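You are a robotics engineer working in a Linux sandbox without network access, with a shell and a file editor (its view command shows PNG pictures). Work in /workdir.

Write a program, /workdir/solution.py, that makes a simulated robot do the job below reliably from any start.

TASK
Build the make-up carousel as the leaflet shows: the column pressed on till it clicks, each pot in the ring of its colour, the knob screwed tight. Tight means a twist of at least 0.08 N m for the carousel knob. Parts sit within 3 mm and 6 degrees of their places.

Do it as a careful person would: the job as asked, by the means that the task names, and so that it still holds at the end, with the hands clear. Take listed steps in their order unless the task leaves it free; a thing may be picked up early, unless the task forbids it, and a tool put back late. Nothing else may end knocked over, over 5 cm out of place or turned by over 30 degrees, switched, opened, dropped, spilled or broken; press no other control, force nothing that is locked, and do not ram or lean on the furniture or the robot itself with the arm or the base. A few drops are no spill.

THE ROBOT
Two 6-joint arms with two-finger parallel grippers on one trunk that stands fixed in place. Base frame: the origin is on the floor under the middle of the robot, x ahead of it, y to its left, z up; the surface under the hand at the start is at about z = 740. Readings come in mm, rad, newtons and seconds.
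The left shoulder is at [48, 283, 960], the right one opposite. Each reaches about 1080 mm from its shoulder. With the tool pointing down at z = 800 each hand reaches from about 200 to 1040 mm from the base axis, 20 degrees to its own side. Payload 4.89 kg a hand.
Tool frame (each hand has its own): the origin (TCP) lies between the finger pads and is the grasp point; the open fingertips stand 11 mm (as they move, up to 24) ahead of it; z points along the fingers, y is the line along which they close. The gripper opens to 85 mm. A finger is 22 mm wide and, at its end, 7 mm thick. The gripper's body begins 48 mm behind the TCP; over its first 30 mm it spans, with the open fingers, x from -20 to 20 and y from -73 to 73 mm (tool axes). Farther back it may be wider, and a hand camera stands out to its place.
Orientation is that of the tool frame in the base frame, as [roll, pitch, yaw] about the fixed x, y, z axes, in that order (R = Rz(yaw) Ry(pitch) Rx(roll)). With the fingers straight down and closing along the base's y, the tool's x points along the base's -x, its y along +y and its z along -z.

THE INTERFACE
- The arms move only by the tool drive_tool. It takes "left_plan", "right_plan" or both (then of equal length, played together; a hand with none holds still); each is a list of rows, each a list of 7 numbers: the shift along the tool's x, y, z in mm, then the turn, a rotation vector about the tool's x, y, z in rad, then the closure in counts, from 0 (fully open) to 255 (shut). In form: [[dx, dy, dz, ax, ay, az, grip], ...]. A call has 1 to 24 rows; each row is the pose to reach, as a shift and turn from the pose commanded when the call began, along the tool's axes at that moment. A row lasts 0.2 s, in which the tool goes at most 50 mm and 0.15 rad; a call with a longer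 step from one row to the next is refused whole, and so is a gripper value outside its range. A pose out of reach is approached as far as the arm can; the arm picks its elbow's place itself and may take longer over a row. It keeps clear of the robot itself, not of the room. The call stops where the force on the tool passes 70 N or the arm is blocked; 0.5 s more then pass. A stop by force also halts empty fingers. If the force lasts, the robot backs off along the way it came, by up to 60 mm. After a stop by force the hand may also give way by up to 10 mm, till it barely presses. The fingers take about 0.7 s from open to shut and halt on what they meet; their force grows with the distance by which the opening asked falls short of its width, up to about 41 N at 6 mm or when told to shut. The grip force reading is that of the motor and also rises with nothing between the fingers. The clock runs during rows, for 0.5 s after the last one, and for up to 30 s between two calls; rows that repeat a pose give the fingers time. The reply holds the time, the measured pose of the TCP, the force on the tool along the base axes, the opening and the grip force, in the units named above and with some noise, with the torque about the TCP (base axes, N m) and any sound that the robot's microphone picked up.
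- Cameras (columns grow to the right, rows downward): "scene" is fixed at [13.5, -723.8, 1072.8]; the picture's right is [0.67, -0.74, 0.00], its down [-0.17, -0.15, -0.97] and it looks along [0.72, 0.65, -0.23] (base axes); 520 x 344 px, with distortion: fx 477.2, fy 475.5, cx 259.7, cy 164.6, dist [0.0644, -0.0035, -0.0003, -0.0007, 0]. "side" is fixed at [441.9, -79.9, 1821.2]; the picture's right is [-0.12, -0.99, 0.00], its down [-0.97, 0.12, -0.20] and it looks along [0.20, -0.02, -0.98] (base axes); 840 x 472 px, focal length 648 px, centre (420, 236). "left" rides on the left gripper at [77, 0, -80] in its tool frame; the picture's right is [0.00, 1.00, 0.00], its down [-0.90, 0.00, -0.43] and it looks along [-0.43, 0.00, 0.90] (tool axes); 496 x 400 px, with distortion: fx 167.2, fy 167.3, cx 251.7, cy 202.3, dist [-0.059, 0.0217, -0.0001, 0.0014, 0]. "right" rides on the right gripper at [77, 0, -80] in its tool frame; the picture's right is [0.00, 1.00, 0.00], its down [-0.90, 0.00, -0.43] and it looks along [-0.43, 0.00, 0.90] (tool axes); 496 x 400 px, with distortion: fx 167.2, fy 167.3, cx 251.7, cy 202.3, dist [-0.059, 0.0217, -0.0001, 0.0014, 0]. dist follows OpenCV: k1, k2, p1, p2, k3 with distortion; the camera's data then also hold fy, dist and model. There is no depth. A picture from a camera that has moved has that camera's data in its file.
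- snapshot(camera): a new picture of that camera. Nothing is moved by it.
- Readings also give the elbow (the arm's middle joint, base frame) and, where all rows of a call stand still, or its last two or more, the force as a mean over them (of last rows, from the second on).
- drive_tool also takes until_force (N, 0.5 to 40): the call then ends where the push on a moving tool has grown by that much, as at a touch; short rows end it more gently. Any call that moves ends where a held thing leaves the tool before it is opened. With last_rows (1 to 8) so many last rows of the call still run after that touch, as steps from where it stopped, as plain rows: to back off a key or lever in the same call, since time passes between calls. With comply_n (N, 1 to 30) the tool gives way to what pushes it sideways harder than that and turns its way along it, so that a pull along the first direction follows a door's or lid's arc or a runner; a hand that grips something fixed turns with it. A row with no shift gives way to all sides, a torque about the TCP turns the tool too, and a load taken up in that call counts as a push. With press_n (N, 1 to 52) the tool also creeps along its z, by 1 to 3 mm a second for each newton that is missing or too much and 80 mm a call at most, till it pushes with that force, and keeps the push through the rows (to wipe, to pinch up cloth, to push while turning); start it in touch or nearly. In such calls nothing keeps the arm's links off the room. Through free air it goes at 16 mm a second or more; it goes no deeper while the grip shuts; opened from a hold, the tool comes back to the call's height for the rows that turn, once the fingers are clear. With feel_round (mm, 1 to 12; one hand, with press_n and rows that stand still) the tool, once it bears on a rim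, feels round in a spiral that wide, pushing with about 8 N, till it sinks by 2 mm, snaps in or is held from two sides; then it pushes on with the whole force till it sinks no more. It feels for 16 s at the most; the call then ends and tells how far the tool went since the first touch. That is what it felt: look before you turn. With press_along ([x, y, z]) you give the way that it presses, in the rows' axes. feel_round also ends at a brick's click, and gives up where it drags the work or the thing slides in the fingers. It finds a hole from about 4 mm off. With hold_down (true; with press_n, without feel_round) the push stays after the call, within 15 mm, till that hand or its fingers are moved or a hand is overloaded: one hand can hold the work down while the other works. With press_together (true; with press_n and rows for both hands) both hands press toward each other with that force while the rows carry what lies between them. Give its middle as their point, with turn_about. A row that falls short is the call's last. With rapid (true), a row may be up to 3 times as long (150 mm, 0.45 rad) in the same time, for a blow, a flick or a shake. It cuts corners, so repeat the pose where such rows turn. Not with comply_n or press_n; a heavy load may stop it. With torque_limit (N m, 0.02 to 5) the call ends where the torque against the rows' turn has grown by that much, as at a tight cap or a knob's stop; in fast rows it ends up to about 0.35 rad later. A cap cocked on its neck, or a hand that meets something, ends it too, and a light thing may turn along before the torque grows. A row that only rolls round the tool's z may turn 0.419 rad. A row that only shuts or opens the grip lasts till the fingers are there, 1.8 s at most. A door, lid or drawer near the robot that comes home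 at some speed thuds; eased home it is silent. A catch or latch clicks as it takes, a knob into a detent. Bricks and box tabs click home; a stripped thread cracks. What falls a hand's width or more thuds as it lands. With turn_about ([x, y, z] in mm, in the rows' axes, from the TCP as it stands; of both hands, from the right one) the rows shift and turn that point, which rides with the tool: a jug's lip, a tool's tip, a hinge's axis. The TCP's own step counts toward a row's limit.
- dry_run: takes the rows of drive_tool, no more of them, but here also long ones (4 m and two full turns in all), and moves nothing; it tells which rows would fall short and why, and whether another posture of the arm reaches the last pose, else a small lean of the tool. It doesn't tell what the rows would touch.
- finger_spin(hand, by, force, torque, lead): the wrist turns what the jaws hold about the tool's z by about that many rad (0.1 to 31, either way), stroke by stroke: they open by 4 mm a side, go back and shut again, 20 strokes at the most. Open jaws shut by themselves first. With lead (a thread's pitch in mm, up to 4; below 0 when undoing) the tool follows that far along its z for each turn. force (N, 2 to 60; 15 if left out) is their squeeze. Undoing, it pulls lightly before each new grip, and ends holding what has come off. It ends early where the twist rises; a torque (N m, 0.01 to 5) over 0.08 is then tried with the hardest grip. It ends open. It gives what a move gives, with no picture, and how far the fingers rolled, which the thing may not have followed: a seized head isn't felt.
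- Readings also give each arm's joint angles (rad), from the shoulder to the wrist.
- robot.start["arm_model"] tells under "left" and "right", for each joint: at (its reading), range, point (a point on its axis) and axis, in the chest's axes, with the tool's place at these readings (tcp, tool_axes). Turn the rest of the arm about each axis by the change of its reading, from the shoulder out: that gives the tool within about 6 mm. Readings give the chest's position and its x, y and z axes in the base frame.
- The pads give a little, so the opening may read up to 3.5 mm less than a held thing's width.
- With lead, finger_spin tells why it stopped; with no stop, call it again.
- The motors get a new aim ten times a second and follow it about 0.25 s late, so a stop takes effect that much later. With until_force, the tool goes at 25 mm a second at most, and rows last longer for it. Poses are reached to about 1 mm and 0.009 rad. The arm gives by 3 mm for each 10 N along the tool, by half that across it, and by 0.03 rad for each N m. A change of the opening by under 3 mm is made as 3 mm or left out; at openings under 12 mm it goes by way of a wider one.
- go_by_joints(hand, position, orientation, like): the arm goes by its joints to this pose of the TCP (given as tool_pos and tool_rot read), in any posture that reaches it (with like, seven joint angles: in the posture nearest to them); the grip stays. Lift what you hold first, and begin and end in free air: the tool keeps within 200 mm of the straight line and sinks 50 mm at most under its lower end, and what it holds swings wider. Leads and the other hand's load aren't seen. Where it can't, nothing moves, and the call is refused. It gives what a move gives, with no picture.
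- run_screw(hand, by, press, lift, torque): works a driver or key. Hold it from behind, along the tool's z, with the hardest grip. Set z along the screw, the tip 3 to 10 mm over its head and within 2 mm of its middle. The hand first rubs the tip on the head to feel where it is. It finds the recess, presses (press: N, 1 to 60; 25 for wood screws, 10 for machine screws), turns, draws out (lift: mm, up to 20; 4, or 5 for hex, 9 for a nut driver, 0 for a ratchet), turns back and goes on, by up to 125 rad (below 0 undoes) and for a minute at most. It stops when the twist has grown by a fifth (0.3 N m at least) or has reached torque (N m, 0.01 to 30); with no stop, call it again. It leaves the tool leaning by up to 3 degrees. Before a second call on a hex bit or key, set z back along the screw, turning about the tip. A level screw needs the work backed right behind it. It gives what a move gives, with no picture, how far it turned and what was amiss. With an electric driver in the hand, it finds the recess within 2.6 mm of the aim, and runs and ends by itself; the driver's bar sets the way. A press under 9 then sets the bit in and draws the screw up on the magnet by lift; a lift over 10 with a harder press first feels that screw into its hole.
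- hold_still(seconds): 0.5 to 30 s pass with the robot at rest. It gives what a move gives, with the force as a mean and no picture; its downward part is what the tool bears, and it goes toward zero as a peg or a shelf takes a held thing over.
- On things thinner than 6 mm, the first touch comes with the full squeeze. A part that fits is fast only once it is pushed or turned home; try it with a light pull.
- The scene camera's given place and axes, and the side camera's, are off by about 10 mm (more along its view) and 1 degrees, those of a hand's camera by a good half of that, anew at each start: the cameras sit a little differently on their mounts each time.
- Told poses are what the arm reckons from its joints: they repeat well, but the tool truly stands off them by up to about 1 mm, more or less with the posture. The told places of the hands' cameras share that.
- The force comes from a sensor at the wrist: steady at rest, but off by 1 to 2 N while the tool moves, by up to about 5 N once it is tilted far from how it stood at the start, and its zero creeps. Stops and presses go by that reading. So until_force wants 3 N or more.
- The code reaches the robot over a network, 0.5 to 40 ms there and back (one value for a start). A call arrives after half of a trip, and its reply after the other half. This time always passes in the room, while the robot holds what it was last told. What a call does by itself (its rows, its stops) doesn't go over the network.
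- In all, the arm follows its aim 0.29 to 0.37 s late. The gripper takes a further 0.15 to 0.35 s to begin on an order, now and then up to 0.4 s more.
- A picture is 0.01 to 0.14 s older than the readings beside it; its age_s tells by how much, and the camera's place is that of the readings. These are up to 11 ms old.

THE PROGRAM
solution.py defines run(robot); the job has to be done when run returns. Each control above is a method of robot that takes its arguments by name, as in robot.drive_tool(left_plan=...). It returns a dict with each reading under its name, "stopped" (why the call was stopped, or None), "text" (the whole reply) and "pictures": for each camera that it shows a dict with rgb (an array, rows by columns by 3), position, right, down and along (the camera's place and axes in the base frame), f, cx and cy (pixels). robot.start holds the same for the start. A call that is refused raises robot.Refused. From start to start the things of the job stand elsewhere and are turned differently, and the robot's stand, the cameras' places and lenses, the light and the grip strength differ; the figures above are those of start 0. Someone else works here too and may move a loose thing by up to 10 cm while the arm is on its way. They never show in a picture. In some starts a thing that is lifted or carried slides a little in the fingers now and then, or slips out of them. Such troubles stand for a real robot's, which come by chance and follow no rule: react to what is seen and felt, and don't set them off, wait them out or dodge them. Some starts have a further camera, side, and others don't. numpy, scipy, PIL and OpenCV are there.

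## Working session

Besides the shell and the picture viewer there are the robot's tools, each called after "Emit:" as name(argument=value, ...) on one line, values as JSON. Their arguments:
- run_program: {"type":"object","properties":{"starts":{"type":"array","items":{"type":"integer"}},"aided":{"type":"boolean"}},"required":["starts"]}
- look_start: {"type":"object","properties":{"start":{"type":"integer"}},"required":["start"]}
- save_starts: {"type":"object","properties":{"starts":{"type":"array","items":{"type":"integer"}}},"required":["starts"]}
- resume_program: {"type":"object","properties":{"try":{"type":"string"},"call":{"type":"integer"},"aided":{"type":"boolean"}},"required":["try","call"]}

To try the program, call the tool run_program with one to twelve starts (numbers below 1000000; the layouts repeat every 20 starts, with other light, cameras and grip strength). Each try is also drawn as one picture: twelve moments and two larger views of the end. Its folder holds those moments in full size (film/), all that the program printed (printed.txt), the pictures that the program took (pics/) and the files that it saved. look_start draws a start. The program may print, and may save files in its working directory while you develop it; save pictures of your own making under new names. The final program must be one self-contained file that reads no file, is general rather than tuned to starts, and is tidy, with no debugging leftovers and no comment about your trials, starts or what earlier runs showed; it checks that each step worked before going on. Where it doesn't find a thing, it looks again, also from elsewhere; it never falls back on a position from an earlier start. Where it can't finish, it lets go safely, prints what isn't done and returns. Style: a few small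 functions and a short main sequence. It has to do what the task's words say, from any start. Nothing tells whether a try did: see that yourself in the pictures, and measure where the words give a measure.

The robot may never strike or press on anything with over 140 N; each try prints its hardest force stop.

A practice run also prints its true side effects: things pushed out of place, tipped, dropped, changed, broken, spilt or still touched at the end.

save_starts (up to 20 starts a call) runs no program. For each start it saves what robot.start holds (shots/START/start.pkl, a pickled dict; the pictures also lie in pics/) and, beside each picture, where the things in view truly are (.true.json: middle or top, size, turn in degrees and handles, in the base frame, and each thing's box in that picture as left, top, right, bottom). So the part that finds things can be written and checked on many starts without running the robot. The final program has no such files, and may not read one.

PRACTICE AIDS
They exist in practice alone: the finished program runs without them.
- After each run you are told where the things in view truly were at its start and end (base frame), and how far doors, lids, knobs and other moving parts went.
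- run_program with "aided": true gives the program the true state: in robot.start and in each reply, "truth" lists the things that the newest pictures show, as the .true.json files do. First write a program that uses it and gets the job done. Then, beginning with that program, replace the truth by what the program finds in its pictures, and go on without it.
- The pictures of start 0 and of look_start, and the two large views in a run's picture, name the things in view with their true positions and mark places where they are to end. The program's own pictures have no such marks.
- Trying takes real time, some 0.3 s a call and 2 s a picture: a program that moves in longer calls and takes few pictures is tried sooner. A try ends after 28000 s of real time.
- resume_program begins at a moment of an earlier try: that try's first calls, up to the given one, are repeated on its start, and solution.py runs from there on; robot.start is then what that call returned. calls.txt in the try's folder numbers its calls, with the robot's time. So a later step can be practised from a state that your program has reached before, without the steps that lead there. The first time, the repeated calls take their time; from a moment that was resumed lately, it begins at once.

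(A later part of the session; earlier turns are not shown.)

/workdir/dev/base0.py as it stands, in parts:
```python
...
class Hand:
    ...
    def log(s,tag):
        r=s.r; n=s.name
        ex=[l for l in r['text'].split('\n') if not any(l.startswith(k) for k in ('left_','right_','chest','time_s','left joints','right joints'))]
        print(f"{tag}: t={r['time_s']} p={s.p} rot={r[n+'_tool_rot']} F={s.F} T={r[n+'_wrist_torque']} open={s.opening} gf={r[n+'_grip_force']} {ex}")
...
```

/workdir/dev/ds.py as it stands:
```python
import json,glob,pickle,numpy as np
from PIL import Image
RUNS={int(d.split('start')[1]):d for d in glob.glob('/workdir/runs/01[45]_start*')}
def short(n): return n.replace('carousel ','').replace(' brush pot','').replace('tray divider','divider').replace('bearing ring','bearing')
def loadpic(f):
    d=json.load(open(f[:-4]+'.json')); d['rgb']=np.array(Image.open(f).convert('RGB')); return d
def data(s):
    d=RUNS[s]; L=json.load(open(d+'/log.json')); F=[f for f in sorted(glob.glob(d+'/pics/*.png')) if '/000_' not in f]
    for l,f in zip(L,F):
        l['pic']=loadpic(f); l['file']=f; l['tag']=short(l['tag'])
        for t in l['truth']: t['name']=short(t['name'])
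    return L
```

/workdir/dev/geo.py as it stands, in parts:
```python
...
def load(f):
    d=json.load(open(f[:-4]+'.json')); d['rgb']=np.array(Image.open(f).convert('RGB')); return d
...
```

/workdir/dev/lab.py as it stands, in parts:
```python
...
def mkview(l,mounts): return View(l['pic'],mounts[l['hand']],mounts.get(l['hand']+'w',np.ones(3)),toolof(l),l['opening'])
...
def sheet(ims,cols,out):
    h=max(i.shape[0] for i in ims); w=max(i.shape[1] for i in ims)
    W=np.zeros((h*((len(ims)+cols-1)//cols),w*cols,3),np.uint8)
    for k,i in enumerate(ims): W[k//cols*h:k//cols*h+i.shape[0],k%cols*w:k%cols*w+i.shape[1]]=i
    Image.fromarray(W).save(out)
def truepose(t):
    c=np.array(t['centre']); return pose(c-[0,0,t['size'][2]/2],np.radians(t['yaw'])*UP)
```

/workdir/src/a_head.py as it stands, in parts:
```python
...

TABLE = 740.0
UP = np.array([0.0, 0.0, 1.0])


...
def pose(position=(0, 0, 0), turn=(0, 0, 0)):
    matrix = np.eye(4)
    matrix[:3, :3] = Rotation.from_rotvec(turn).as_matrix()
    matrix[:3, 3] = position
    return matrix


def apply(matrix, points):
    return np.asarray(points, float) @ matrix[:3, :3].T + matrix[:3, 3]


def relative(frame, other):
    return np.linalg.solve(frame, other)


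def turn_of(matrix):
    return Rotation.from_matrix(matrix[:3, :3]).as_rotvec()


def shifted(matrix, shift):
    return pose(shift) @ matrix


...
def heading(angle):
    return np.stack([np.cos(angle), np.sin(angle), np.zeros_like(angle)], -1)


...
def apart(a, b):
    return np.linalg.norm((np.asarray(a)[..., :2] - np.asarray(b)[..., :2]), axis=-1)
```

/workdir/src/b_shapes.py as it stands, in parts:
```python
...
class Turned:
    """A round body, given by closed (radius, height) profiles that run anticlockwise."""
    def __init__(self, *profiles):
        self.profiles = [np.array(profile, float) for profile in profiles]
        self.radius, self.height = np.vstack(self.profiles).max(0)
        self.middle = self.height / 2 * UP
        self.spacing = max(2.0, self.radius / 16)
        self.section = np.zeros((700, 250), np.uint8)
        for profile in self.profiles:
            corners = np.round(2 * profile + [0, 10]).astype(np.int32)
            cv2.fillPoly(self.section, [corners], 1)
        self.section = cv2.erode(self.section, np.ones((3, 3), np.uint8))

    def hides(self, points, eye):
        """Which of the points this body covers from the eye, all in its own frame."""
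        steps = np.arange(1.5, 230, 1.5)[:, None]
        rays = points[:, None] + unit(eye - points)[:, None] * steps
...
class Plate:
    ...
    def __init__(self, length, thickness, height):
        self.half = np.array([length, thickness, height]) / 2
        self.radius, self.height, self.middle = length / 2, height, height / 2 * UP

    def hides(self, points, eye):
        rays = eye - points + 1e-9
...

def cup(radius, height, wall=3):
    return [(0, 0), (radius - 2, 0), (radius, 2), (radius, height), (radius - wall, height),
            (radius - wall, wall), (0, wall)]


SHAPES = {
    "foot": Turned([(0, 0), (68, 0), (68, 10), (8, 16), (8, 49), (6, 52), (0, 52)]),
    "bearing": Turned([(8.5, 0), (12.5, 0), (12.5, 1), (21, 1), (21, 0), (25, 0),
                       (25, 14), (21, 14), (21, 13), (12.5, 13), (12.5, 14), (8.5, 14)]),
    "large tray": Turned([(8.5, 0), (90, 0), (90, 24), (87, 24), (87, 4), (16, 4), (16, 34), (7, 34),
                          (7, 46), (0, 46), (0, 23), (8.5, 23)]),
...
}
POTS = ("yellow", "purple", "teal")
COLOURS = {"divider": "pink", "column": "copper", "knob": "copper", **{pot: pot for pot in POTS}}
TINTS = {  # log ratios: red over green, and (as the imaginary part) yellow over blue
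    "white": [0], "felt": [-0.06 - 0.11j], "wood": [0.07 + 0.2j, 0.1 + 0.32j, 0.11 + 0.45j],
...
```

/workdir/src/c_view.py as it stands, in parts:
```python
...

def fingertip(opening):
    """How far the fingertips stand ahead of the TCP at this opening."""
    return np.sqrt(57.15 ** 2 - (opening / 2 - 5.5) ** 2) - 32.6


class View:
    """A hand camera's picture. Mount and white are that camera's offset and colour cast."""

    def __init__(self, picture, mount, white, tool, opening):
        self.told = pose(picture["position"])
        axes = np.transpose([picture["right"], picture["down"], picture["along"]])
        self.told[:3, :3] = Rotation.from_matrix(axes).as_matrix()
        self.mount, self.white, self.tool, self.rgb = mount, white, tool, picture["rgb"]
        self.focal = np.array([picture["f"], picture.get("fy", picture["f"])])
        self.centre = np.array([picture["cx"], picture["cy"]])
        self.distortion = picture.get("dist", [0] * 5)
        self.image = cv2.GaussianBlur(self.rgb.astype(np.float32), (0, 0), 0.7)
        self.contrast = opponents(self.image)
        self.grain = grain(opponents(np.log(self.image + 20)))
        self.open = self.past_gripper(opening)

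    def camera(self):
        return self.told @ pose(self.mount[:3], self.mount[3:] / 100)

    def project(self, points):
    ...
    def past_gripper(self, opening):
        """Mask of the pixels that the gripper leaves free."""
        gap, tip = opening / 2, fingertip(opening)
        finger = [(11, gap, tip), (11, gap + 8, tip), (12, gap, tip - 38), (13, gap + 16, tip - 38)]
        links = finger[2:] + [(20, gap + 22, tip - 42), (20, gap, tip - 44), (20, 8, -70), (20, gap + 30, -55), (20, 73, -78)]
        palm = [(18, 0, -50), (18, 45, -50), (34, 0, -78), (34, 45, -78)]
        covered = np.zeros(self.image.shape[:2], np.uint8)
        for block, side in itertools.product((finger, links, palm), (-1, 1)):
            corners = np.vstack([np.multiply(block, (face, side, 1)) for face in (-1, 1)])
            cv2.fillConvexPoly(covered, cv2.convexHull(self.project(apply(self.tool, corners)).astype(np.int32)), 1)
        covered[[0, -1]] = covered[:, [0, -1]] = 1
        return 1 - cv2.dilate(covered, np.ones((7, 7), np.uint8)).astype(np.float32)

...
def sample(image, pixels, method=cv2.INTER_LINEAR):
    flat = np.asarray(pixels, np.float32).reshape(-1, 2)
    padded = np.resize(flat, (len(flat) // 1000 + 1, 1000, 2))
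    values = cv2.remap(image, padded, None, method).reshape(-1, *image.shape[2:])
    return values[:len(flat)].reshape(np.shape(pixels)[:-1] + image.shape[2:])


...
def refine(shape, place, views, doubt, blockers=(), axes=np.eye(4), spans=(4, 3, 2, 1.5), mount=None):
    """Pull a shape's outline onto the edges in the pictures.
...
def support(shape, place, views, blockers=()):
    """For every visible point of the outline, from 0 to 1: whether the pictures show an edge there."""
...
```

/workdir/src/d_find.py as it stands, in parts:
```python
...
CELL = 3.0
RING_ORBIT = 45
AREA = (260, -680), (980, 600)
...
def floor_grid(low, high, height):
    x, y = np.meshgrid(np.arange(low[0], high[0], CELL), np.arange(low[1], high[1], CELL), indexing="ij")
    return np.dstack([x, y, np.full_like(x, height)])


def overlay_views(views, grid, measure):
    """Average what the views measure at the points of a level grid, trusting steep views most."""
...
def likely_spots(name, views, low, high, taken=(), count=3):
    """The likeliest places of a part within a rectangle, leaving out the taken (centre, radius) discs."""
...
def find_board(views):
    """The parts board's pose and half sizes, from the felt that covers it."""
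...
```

View /workdir/v.png

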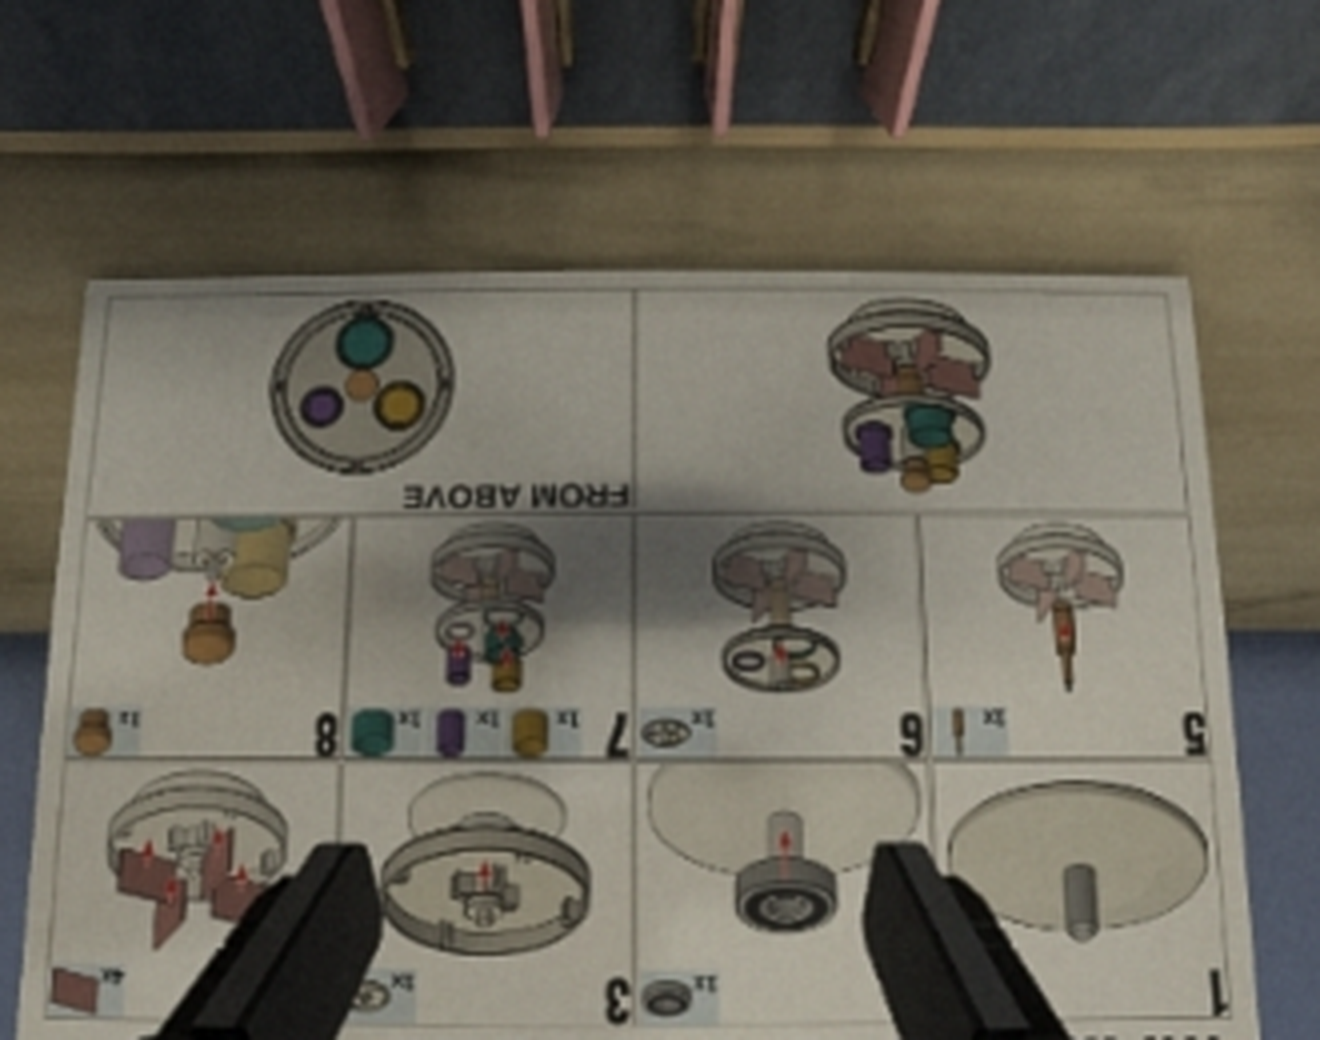

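```bash
cd /workdir; grep -A1 -E "^(down|press)" runs/007_start0/printed.txt | tail -14 | cut -c1-260; grep -E "^(down|still)" runs/005_start0/printed.txt | cut -c1-200; cat > dev/t_table.py <<'E'
exec(open('/workdir/dev/lab.py').read())
M=pickle.load(open('dev/data/mounts.pkl','rb')); ims=[]
for s in sorted(RUNS):
    L=data(s); ls=[l for l in L if l['tag']=='survey']; vs=[mkview(l,M[s]) for l in ls]
    B,half=find_board(vs)
    g=floor_grid((-500,-800),(500,800),0); g=apply(B,g)
    im=np.dstack([overlay_views(vs,g,lambda v,p:sample(v.image[...,c].copy(),p)) for c in range(3)])
    w=overlay_views(vs,g,lambda v,p:np.ones(p.shape[:2]))
    im=np.uint8(np.clip(255*(im/255/np.maximum(w,1e-3)[...,None])**0.7,0,255))[::-1,::-1].copy()
    for x in (-400,): cv2.line(im,(0,int((500-x)/3)),(533,int((500-x)/3)),(0,255,0),1)
    for y in (-500,500): cv2.line(im,(int((800-y)/3),0),(int((800-y)/3),333),(0,255,0),1)
    ims.append(im)
sheet(ims,3,'v.png')
E
python3 dev/t_table.py
```

```text
   TRUTH large tray {'centre': [645.0, -39.0, 801.0], 'yaw': -94.0, 'tilt': 0, 'foot_top_z': [778.0, 824.0]}
--
down: t=149.3 p=[644.4 -39.5 913.7] rot=[3.141, 0.0, -3.136] F=[ 0.2 -0.7  0.8] T=[0.08, 0.04, 0.01] open=14.0 gf=40.5 ["stopped in row 7 (left hand): the force on the tool changed by as much as was asked; the commanded pose now lies on the row's line, as far 
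   TRUTH column {'centre': [645.0, -40.0, 882.0], 'yaw': -90.0, 'tilt': 0, 'foot_top_z': [813.0, 951.0]}
press 10: t=152.0 p=[644.7 -39.5 913.6] rot=[3.14, 0.0, -3.136] F=[-0.7 -0.1  8.4] T=[0.18, 0.13, 0.02] open=14.0 gf=40.8 []
   TRUTH column {'centre': [645.0, -40.0, 882.0], 'yaw': -90.0, 'tilt': 0, 'foot_top_z': [813.0, 951.0]}
press 20: t=154.7 p=[645.2 -39.8 913.5] rot=[3.14, 0.0, -3.136] F=[-2.   1.  19.8] T=[0.27, 0.26, 0.02] open=14.0 gf=40.6 []
   TRUTH column {'centre': [646.0, -40.0, 882.0], 'yaw': -90.0, 'tilt': 0, 'foot_top_z': [813.0, 951.0]}
press 30: t=157.3 p=[645.4 -39.7 912.5] rot=[-3.141, 0.005, -3.137] F=[-5.4  3.6 29.2] T=[0.17, 0.16, -0.01] open=14.0 gf=41.0 ['heard: snap']
   TRUTH column {'centre': [646.0, -40.0, 881.0], 'yaw': -90.0, 'tilt': 1, 'foot_top_z': [812.0, 950.0]}
press 40: t=160.0 p=[645.5 -39.8 911.3] rot=[3.14, 0.009, -3.137] F=[-5.7  5.8 40.4] T=[0.27, 0.28, -0.01] open=14.0 gf=40.7 []
   TRUTH column {'centre': [646.0, -40.0, 881.0], 'yaw': -90.0, 'tilt': 0, 'foot_top_z': [812.0, 950.0]}
press 50: t=162.6 p=[645.6 -39.6 911.2] rot=[-3.141, 0.01, -3.137] F=[-6.6  4.2 47.9] T=[0.24, 0.32, 0.02] open=14.0 gf=40.9 []
   TRUTH column {'centre': [646.0, -40.0, 881.0], 'yaw': -90.0, 'tilt': 0, 'foot_top_z': [812.0, 950.0]}
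down: t=31.1 p=[645.4 -38.9 787. ] rot=[3.142, 0.0, 3.142] F=[0.7 0.  0.7] T=[0.0, 0.06, 0.02] open=50.1 gf=40.6 stopped=stopped in row 11 (left hand): the force on the tool changed by as much as was 
still: t=32.4 p=[645.4 -38.9 787. ] rot=[3.142, 0.0, 3.142] F=[0.5 0.1 0.6] T=[-0.01, 0.07, 0.01] open=50.1 gf=40.3 stopped=None []
down: t=53.5 p=[645.2 -39.4 843.8] rot=[3.135, -0.002, 3.077] F=[ 1.1 -0.6 -1.6] T=[0.09, 0.16, 0.0] open=31.9 gf=40.5 stopped=stopped in row 4 (left hand): the force on the tool changed by as much as
still: t=54.8 p=[645.1 -39.4 844. ] rot=[3.135, -0.002, 3.077] F=[ 1.  -0.9 -1.3] T=[0.12, 0.15, 0.0] open=31.9 gf=41.0 stopped=None []
```

View /workdir/v.png

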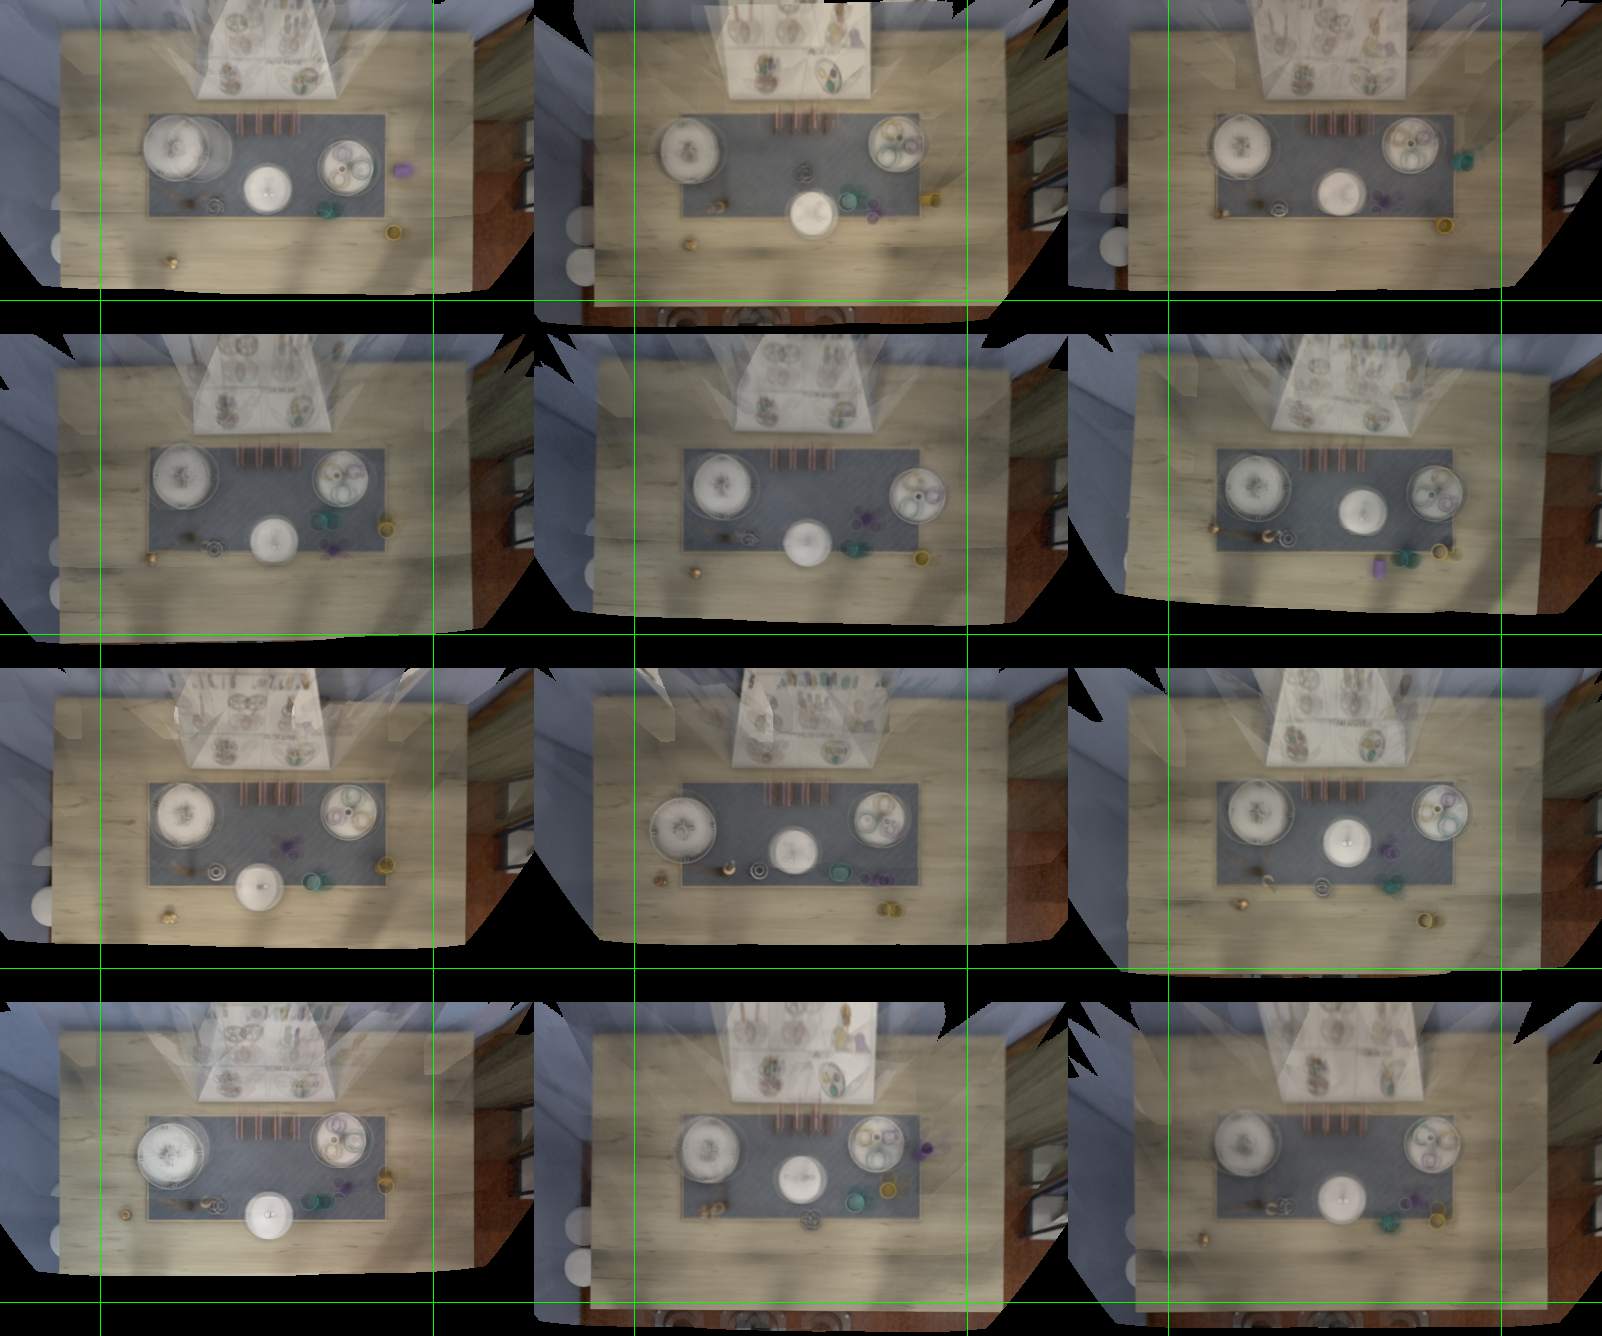

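```bash
cd /workdir; python3 - <<'E'
import re
p='src/a_head.py'; s=open(p).read()
s=s.replace("matrix[:3, :3] = Rotation.from_rotvec(turn).as_matrix()","matrix[:3, :3] = cv2.Rodrigues(np.array(turn, float))[0]")
s=s.replace('''def shifted(matrix, shift):''','''def step_of(matrix):
    """A pose as six numbers: its shift and its rotation vector."""
    return np.r_[matrix[:3, 3], turn_of(matrix)]


def between(first, second, share):
    return first @ pose(*np.split(share * step_of(relative(first, second)), 2))


def shifted(matrix, shift):''')
s=s.replace("TABLE = 740.0\n","TABLE = 740.0\nFELT = TABLE + 8\n")
open(p,'w').write(s)

p='src/b_shapes.py'; s=open(p).read()
s=s.replace('''        self.section = cv2.erode(self.section, np.ones((3, 3), np.uint8))
''','''        self.section = cv2.erode(self.section, np.ones((3, 3), np.uint8))
        self.cloud = np.vstack([circle(radius, height) for profile in self.profiles
                                for corner, after in zip(profile, np.roll(profile, -1, 0))
                                for radius, height in np.linspace(corner, after, int(apart(corner, after) / 3) + 2)])
''')
s=s.replace('''        self.radius, self.height, self.middle = length / 2, height, height / 2 * UP
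''','''        self.radius, self.height, self.middle = length / 2, height, height / 2 * UP
        self.cloud = self.middle + list(itertools.product(*(np.linspace(-h, h, int(h) + 1) for h in self.half)))
''')
s=s.replace('''def cup(radius''','''def circle(radius, height):
    return radius * heading(np.linspace(0, 2 * np.pi, int(2 * radius) + 2)) + height * UP


def cup(radius''')
s=s.replace('''POTS = ("yellow", "purple", "teal")
''','''POTS = ("yellow", "purple", "teal")
RINGS = {pot: Turned(np.add([(0.5, 0), (4, 0), (4, 7), (0.5, 7)], (SHAPES[pot].radius, 0))) for pot in POTS}
''')
s+='''

def fingertip(opening):
    """How far the fingertips stand ahead of the TCP at this opening."""
    return np.sqrt(57.15 ** 2 - (opening / 2 - 5.5) ** 2) - 32.6


def gripper_blocks(opening):
    """The corners of convex blocks that enclose the fingers, their links and the palm."""
    gap, tip = opening / 2, fingertip(opening)
    finger = [(11, gap, tip), (11, gap + 8, tip), (12, gap, tip - 38), (13, gap + 16, tip - 38)]
    links = finger[2:] + [(20, gap + 22, tip - 42), (20, gap, tip - 44), (20, 8, -70), (20, gap + 30, -55), (20, 73, -78)]
    palm = [(18, 0, -50), (18, 45, -50), (34, 0, -78), (34, 45, -78)]
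    return [np.vstack([np.multiply(block, (face, side, 1)) for face in (-1, 1)])
            for block in (finger, links, palm) for side in (-1, 1)]


def hand_cloud(opening):
    """Points all over the gripper, its camera and the wrist, in the tool frame."""
    camera = np.array(list(itertools.product((45, 102), (-25, 25), (-68, -125))))
    chords = [np.linspace(a, b, 5) for block in gripper_blocks(opening) + [camera]
              for a, b in itertools.combinations(block, 2)]
    return np.vstack(chords + [circle(42, -85)[::4], circle(50, -130)[::4], circle(62, -180)[::4]])
'''
open(p,'w').write(s)

p='src/c_view.py'; s=open(p).read()
a=s.index('def fingertip'); b=s.index('class View')
s=s[:a]+s[b:]
a=s.index('        gap, tip = opening / 2'); b=s.index('        covered[[0, -1]]')
s=s[:a]+'''        covered = np.zeros(self.image.shape[:2], np.uint8)
        for corners in gripper_blocks(opening):
            cv2.fillConvexPoly(covered, cv2.convexHull(self.project(apply(self.tool, corners)).astype(np.int32)), 1)
'''+s[b:]
open(p,'w').write(s)
p='src/d_find.py'; s=open(p).read()
s=s.replace("RING_ORBIT = 45","RING_ORBIT = 44")
open(p,'w').write(s)
E
cat > dev/t_cal2.py <<'E'
exec(open('/workdir/dev/lab.py').read())
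M0=pickle.load(open('dev/data/mounts.pkl','rb')); M={}
for s in sorted(RUNS):
    L=data(s); mounts={'left':np.zeros(6),'right':np.zeros(6),'leftw':np.ones(3),'rightw':np.ones(3)}
    for h in ('left','right'):
        t0=time.time()
        sv=[mkview(l,mounts) for l in L if l['tag']=='survey' and l['hand']==h]
        ls=[l for l in L if l['tag']=='cal' and l['hand']==h]; vs=[mkview(l,mounts) for l in ls]
        T=truepose([t for t in ls[0]['truth'] if t['name']=='foot'][0])
        spots=likely_spots('foot',sv,*AREA); G=pose((*spots[0],FELT))
        P=refine(SHAPES['foot'],G,vs,[20,20,5,.05,.05,1e-3],spans=(14,12,8,5,3,2,1.5),mount=mounts[h])
        e1=P[:3,3]-T[:3,3]; m1=mounts[h].copy()
        P=refine(SHAPES['foot'],pose((*P[:2,3],FELT)),vs,[5,5,.01,1e-4,1e-4,1e-3],spans=(2,1.5),mount=mounts[h])
        print(s,h,'spot',G[:2,3]-T[:2,3],'e',e1,P[:3,3]-T[:3,3],'dm',m1-M0[s][h],mounts[h]-m1,min(round(float(support(SHAPES['foot'],P,[v]).mean()),2) for v in vs),round(time.time()-t0,1))
        w=np.median([sample(v.image,v.project(apply(P,45*heading(np.arange(20)*.314)+12*UP))) for v in vs],(0,1)); mounts[h+'w'][:]=w/w.mean()
    M[s]=mounts
pickle.dump(M,open('dev/data/mounts2.pkl','wb'))
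E
python3 dev/t_cal2.py
```

```text
1 left spot [-3. -5.] e [-0.68  0.97 -0.19] [-0.65  0.97 -0.  ] dm [ 0.44 -0.58 -0.27 -0.23 -0.17 -0.03] [ 0.14  0.52 -0.05  0.16 -0.05 -0.03] 0.77 1.2
1 right spot [ 0. -2.] e [-0.95  0.49 -1.05] [-0.92  0.39 -0.  ] dm [-0.06 -0.02 -0.01 -0.    0.05 -0.14] [ 0.35 -0.14 -1.02 -0.21 -0.05 -0.45] 0.79 1.1
2 left spot [-246.  748.] e [-250.55  735.93    3.16] [-250.16  735.2    -0.  ] dm [2.25 3.21 6.5  0.01 0.91 0.32] [ 0.6   3.76 -3.12  1.05 -0.04 -0.08] nan 1.1
2 right spot [  54. -251.] e [  39.94 -246.7    -5.98] [  35.37 -249.71    0.  ] dm [-10.23 -25.11   9.69  -4.45   0.06   3.63] [-0.21 -1.66 -2.92 -0.26 -0.47  0.97] 0.01 1.2
3 left spot [194. 722.] e [194. 722.   0.] [194. 722.   0.] dm [-2.03 -7.87  1.18 -1.13 -0.6  -0.31] [0. 0. 0. 0. 0. 0.] nan 0.9
3 right spot [167. 140.] e [165.46 143.81  -6.36] [165.01 144.22  -0.  ] dm [-9.29 -4.56  6.63 -0.41  1.79  1.39] [ 0.17  1.39  0.3   0.34  0.14 -0.52] 0.05 1.2
4 left spot [ 0. -3.] e [-0.91 -0.94 -1.11] [-0.86 -1.   -0.  ] dm [-0.39 -0.14  0.04 -0.04  0.13  0.06] [-0.01 -0.75 -1.04 -0.45  0.09 -0.55] 0.77 1.2
4 right spot [-9. -6.] e [-0.01 -0.51 -0.82] [ 0.01 -0.59 -0.  ] dm [-0.44 -0.37  0.23 -0.09  0.29 -0.55] [ 0.49  0.09 -0.72 -0.09 -0.3   0.45] 0.72 1.2
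5 left spot [-7. -3.] e [-0.2  -1.08 -0.81] [-0.19 -1.15 -0.  ] dm [ 0.    0.2   0.08  0.09 -0.    0.05] [ 0.54 -0.27 -0.84 -0.23 -0.18 -0.17] 0.72 1.1
5 right spot [-4. -3.] e [-0.56 -0.43 -0.92] [-0.53 -0.53 -0.  ] dm [ 0.09 -0.34 -0.06 -0.13 -0.07  0.21] [ 0.94 -0.12 -0.86 -0.2  -0.31 -0.23] 0.72 1.1
6 left spot [ 4. -2.] e [-0.5   0.13 -1.64] [-0.42  0.04 -0.  ] dm [-0.02 -0.02 -0.05 -0.02  0.01  0.01] [ 0.47 -0.73 -1.5  -0.5  -0.06 -0.65] 0.74 1.1
6 right spot [1. 1.] e [0.34 0.18 0.11] [0.33 0.22 0.  ] dm [ 0.26  0.39  0.05  0.15 -0.11  0.03] [-0.33 -0.68  0.03 -0.24  0.23 -0.51] 0.78 1.1
7 left spot [ 65. 161.] e [ 72.69 170.14   3.82] [ 71.95 169.42   0.  ] dm [-11.16  -5.47  -1.69  -0.62   2.35   4.69] [ 1.95 -1.04  0.47 -0.28 -0.66 -0.28] 0.12 1.2
7 right spot [ 56. 251.] e [ 42.53 248.4    3.22] [ 42.18 246.85   0.  ] dm [-11.02   2.46  14.38  -1.92   6.27 -11.14] [-0.7  -2.24  1.36 -0.3   0.14  0.07] 0.01 1.2
8 left spot [-3. -5.] e [-0.59 -0.08 -0.34] [-0.57 -0.11 -0.  ] dm [ 0.29 -0.27  0.03 -0.09 -0.13  0.14] [ 0.33 -0.67 -0.43 -0.28  0.04 -0.7 ] 0.82 1.1
8 right spot [ 3. -5.] e [-0.68  0.57 -0.26] [-0.67  0.57 -0.  ] dm [ 0.08 -0.01  0.01  0.    0.04 -0.3 ] [ 0.32 -0.16 -0.26 -0.1  -0.06 -0.31] 0.74 1.1
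11 left spot [ -52. -237.] e [ -14.54 -220.81   -2.68] [ -14.79 -221.84   -0.  ] dm [  9.27  -5.23  32.9   -1.67   1.7  -14.35] [-0.68  0.65 -3.12 -0.18  0.51  0.22] 0.03 1.1
11 right spot [-7. -3.] e [-0.79 -0.58 -0.68] [-0.79 -0.63 -0.  ] dm [ 0.09  0.3   0.08  0.12 -0.13  0.4 ] [ 0.26 -0.64 -0.76 -0.35 -0.02 -0.38] 0.79 1.1
13 left spot [ 0. -5.] e [-0.26 -0.53 -0.14] [-0.25 -0.54 -0.  ] dm [-0.29  0.15  0.06  0.06  0.13 -0.13] [ 0.29  0.1  -0.09  0.02 -0.1  -0.05] 0.75 1.1
13 right spot [ 48. 118.] e [ 52.1  124.31  -5.31] [ 54.55 123.13   0.  ] dm [-10.9   18.44  13.91   8.51   4.39  -0.38] [ 1.39  1.44  0.18  0.42 -0.7   1.21] 0.09 1.2
16 left spot [0. 2.] e [ 0.55  0.58 -0.89] [ 0.55  0.56 -0.  ] dm [ 0.   -0.03 -0.03 -0.02  0.   -0.03] [ 0.14 -0.08 -0.85 -0.18 -0.04 -0.04] 0.48 1.1
16 right spot [3. 5.] e [-0.25  0.87 -0.05] [-0.25  0.86 -0.  ] dm [-0.06 -0.07 -0.05 -0.03  0.03 -0.02] [ 0.07  0.08 -0.04  0.02 -0.02 -0.01] 0.75 1.1
17 left spot [-2.  2.] e [ 0.49 -0.07 -0.25] [ 0.52 -0.09 -0.  ] dm [ 0.46 -0.11 -0.15 -0.06 -0.15 -0.12] [-0.06  0.12 -0.13  0.01  0.03 -0.05] 0.75 1.1
17 right spot [ 10. 137.] e [ 15.29 129.84   1.29] [ 13.07 131.21  -0.  ] dm [-6.04  8.27  9.22  3.4   2.16  2.08] [-1.44 -0.64 -1.53 -0.35  0.99 -1.65] 0.07 1.2/workdir/dev/t_cal2.py:14: RuntimeWarning: Mean of empty slice.
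  print(s,h,'spot',G[:2,3]-T[:2,3],'e',e1,P[:3,3]-T[:3,3],'dm',m1-M0[s][h],mounts[h]-m1,min(round(float(support(SHAPES['foot'],P,[v]).mean()),2) for v in vs),round(time.time()-t0,1))
numpy/_core/_methods.py:144: RuntimeWarning: invalid value encountered in scalar divide
  ret = ret.dtype.type(ret / rcount)
/workdir/dev/t_cal2.py:15: RuntimeWarning: invalid value encountered in divide
  w=np.median([sample(v.image,v.project(apply(P,45*heading(np.arange(20)*.314)+12*UP))) for v in vs],(0,1)); mounts[h+'w'][:]=w/w.mean()
```

```bash
cd /workdir; cat > dev/t_white.py <<'E'
exec(open('/workdir/dev/lab.py').read())
M0=pickle.load(open('dev/data/mounts.pkl','rb')); M={}
tint=lambda w:np.array([np.log(w[0]/w[1]),np.log(np.sqrt(w[0]*w[1])/w[2])])
for s in sorted(RUNS):
    L=data(s); mounts={'left':np.zeros(6),'right':np.zeros(6),'leftw':np.ones(3),'rightw':np.ones(3)}; SV=[]
    for h in ('left','right'):
        sv=[mkview(l,mounts) for l in L if l['tag']=='survey' and l['hand']==h]; SV+=sv
        px=np.vstack([v.image[::4,::4].reshape(-1,3) for v in sv])
        b=px[px[:,2]>=np.percentile(px[:,2],98)].mean(0); mounts[h+'w'][:]=b/b.mean()
        print(s,h,tint(M0[s][h+'w']),tint(b)-tint(M0[s][h+'w']),end=' ')
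    T=truepose([t for l in L if l['tag']=='cal' for t in l['truth'] if t['name']=='foot'][0])
    B,half=find_board(SV); tb=[t for l in L for t in l['truth'] if t['name']=='parts board']
    spots=likely_spots('foot',SV,B[:2,3]-(390,560),B[:2,3]+(185,560))
    print('board',B[:2,3]-(tb[0]['centre'][:2] if tb else 0),[np.round(p-T[:2,3]) for p in spots])
E
python3 dev/t_white.py
```

```text
1 left [0.03 0.06] [0.01 0.02] 1 right [0.04 0.07] [0.   0.01] board [-2.5  1. ] [array([-2., -4.]), array([  56., -241.]), array([ 98., 260.])]
2 left [0.06 0.15] [0.01 0.01] 2 right [0.07 0.14] [0.   0.01] board [-5. -1.] [array([-3., -1.]), array([ 207., -238.]), array([162., 362.])]
3 left [0.06 0.12] [0.01 0.03] 3 right [0.1  0.15] [-0.    0.01] board [-1.14 -8.42] [array([-1., -7.]), array([ 131., -214.]), array([107., 290.])]
4 left [0.01 0.04] [0.01 0.02] 4 right [0.02 0.03] [-0.01  0.02] board [-8.28 -4.94] [array([-2., -4.]), array([ 157., -211.]), array([163., 263.])]
5 left [-0.01  0.02] [0. 0.] 5 right [0.04 0.05] [0.   0.02] board [-6.21 -3.15] [array([-5., -4.]), array([ 139., -319.]), array([133., 248.])]
6 left [0.   0.07] [0.   0.01] 6 right [0.02 0.07] [0. 0.] board [ 0.06 -1.27] [array([1., 1.]), array([  61., -212.]), array([ 34., 316.])]
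7 left [0.06 0.12] [0.   0.02] 7 right [0.07 0.11] [0.   0.02] board [0.14 0.78] [array([ 0., -0.]), array([ 219., -261.]), array([189., 228.])]
8 left [0.05 0.09] [0. 0.] 8 right [0.03 0.07] [-0.    0.01] board [-2. -6.] [array([ 0., -4.]), array([ 72., 299.]), array([  99., -247.])]
11 left [0.03 0.1 ] [0.01 0.02] 11 right [0.   0.03] [0.01 0.01] board [-4.5 -2.5] [array([4., 2.]), array([ 78., 236.]), array([ 64., 270.])]
13 left [-0.04 -0.03] [0.01 0.02] 13 right [0.09 0.09] [0.01 0.01] board [-4.42 -4.45] [array([-5., -3.]), array([ 214., -231.]), array([175., 270.])]
16 left [0.05 0.06] [0.   0.02] 16 right [0.03 0.05] [0.   0.01] board [-0.19  5.2 ] [array([2., 5.]), array([  98., -211.]), array([ 56., 275.])]
17 left [0.03 0.04] [0.01 0.03] 17 right [0.07 0.11] [0.01 0.02] board [-4.54  1.53] [array([-3.,  3.]), array([ 141., -267.]), array([132., 276.])]
```

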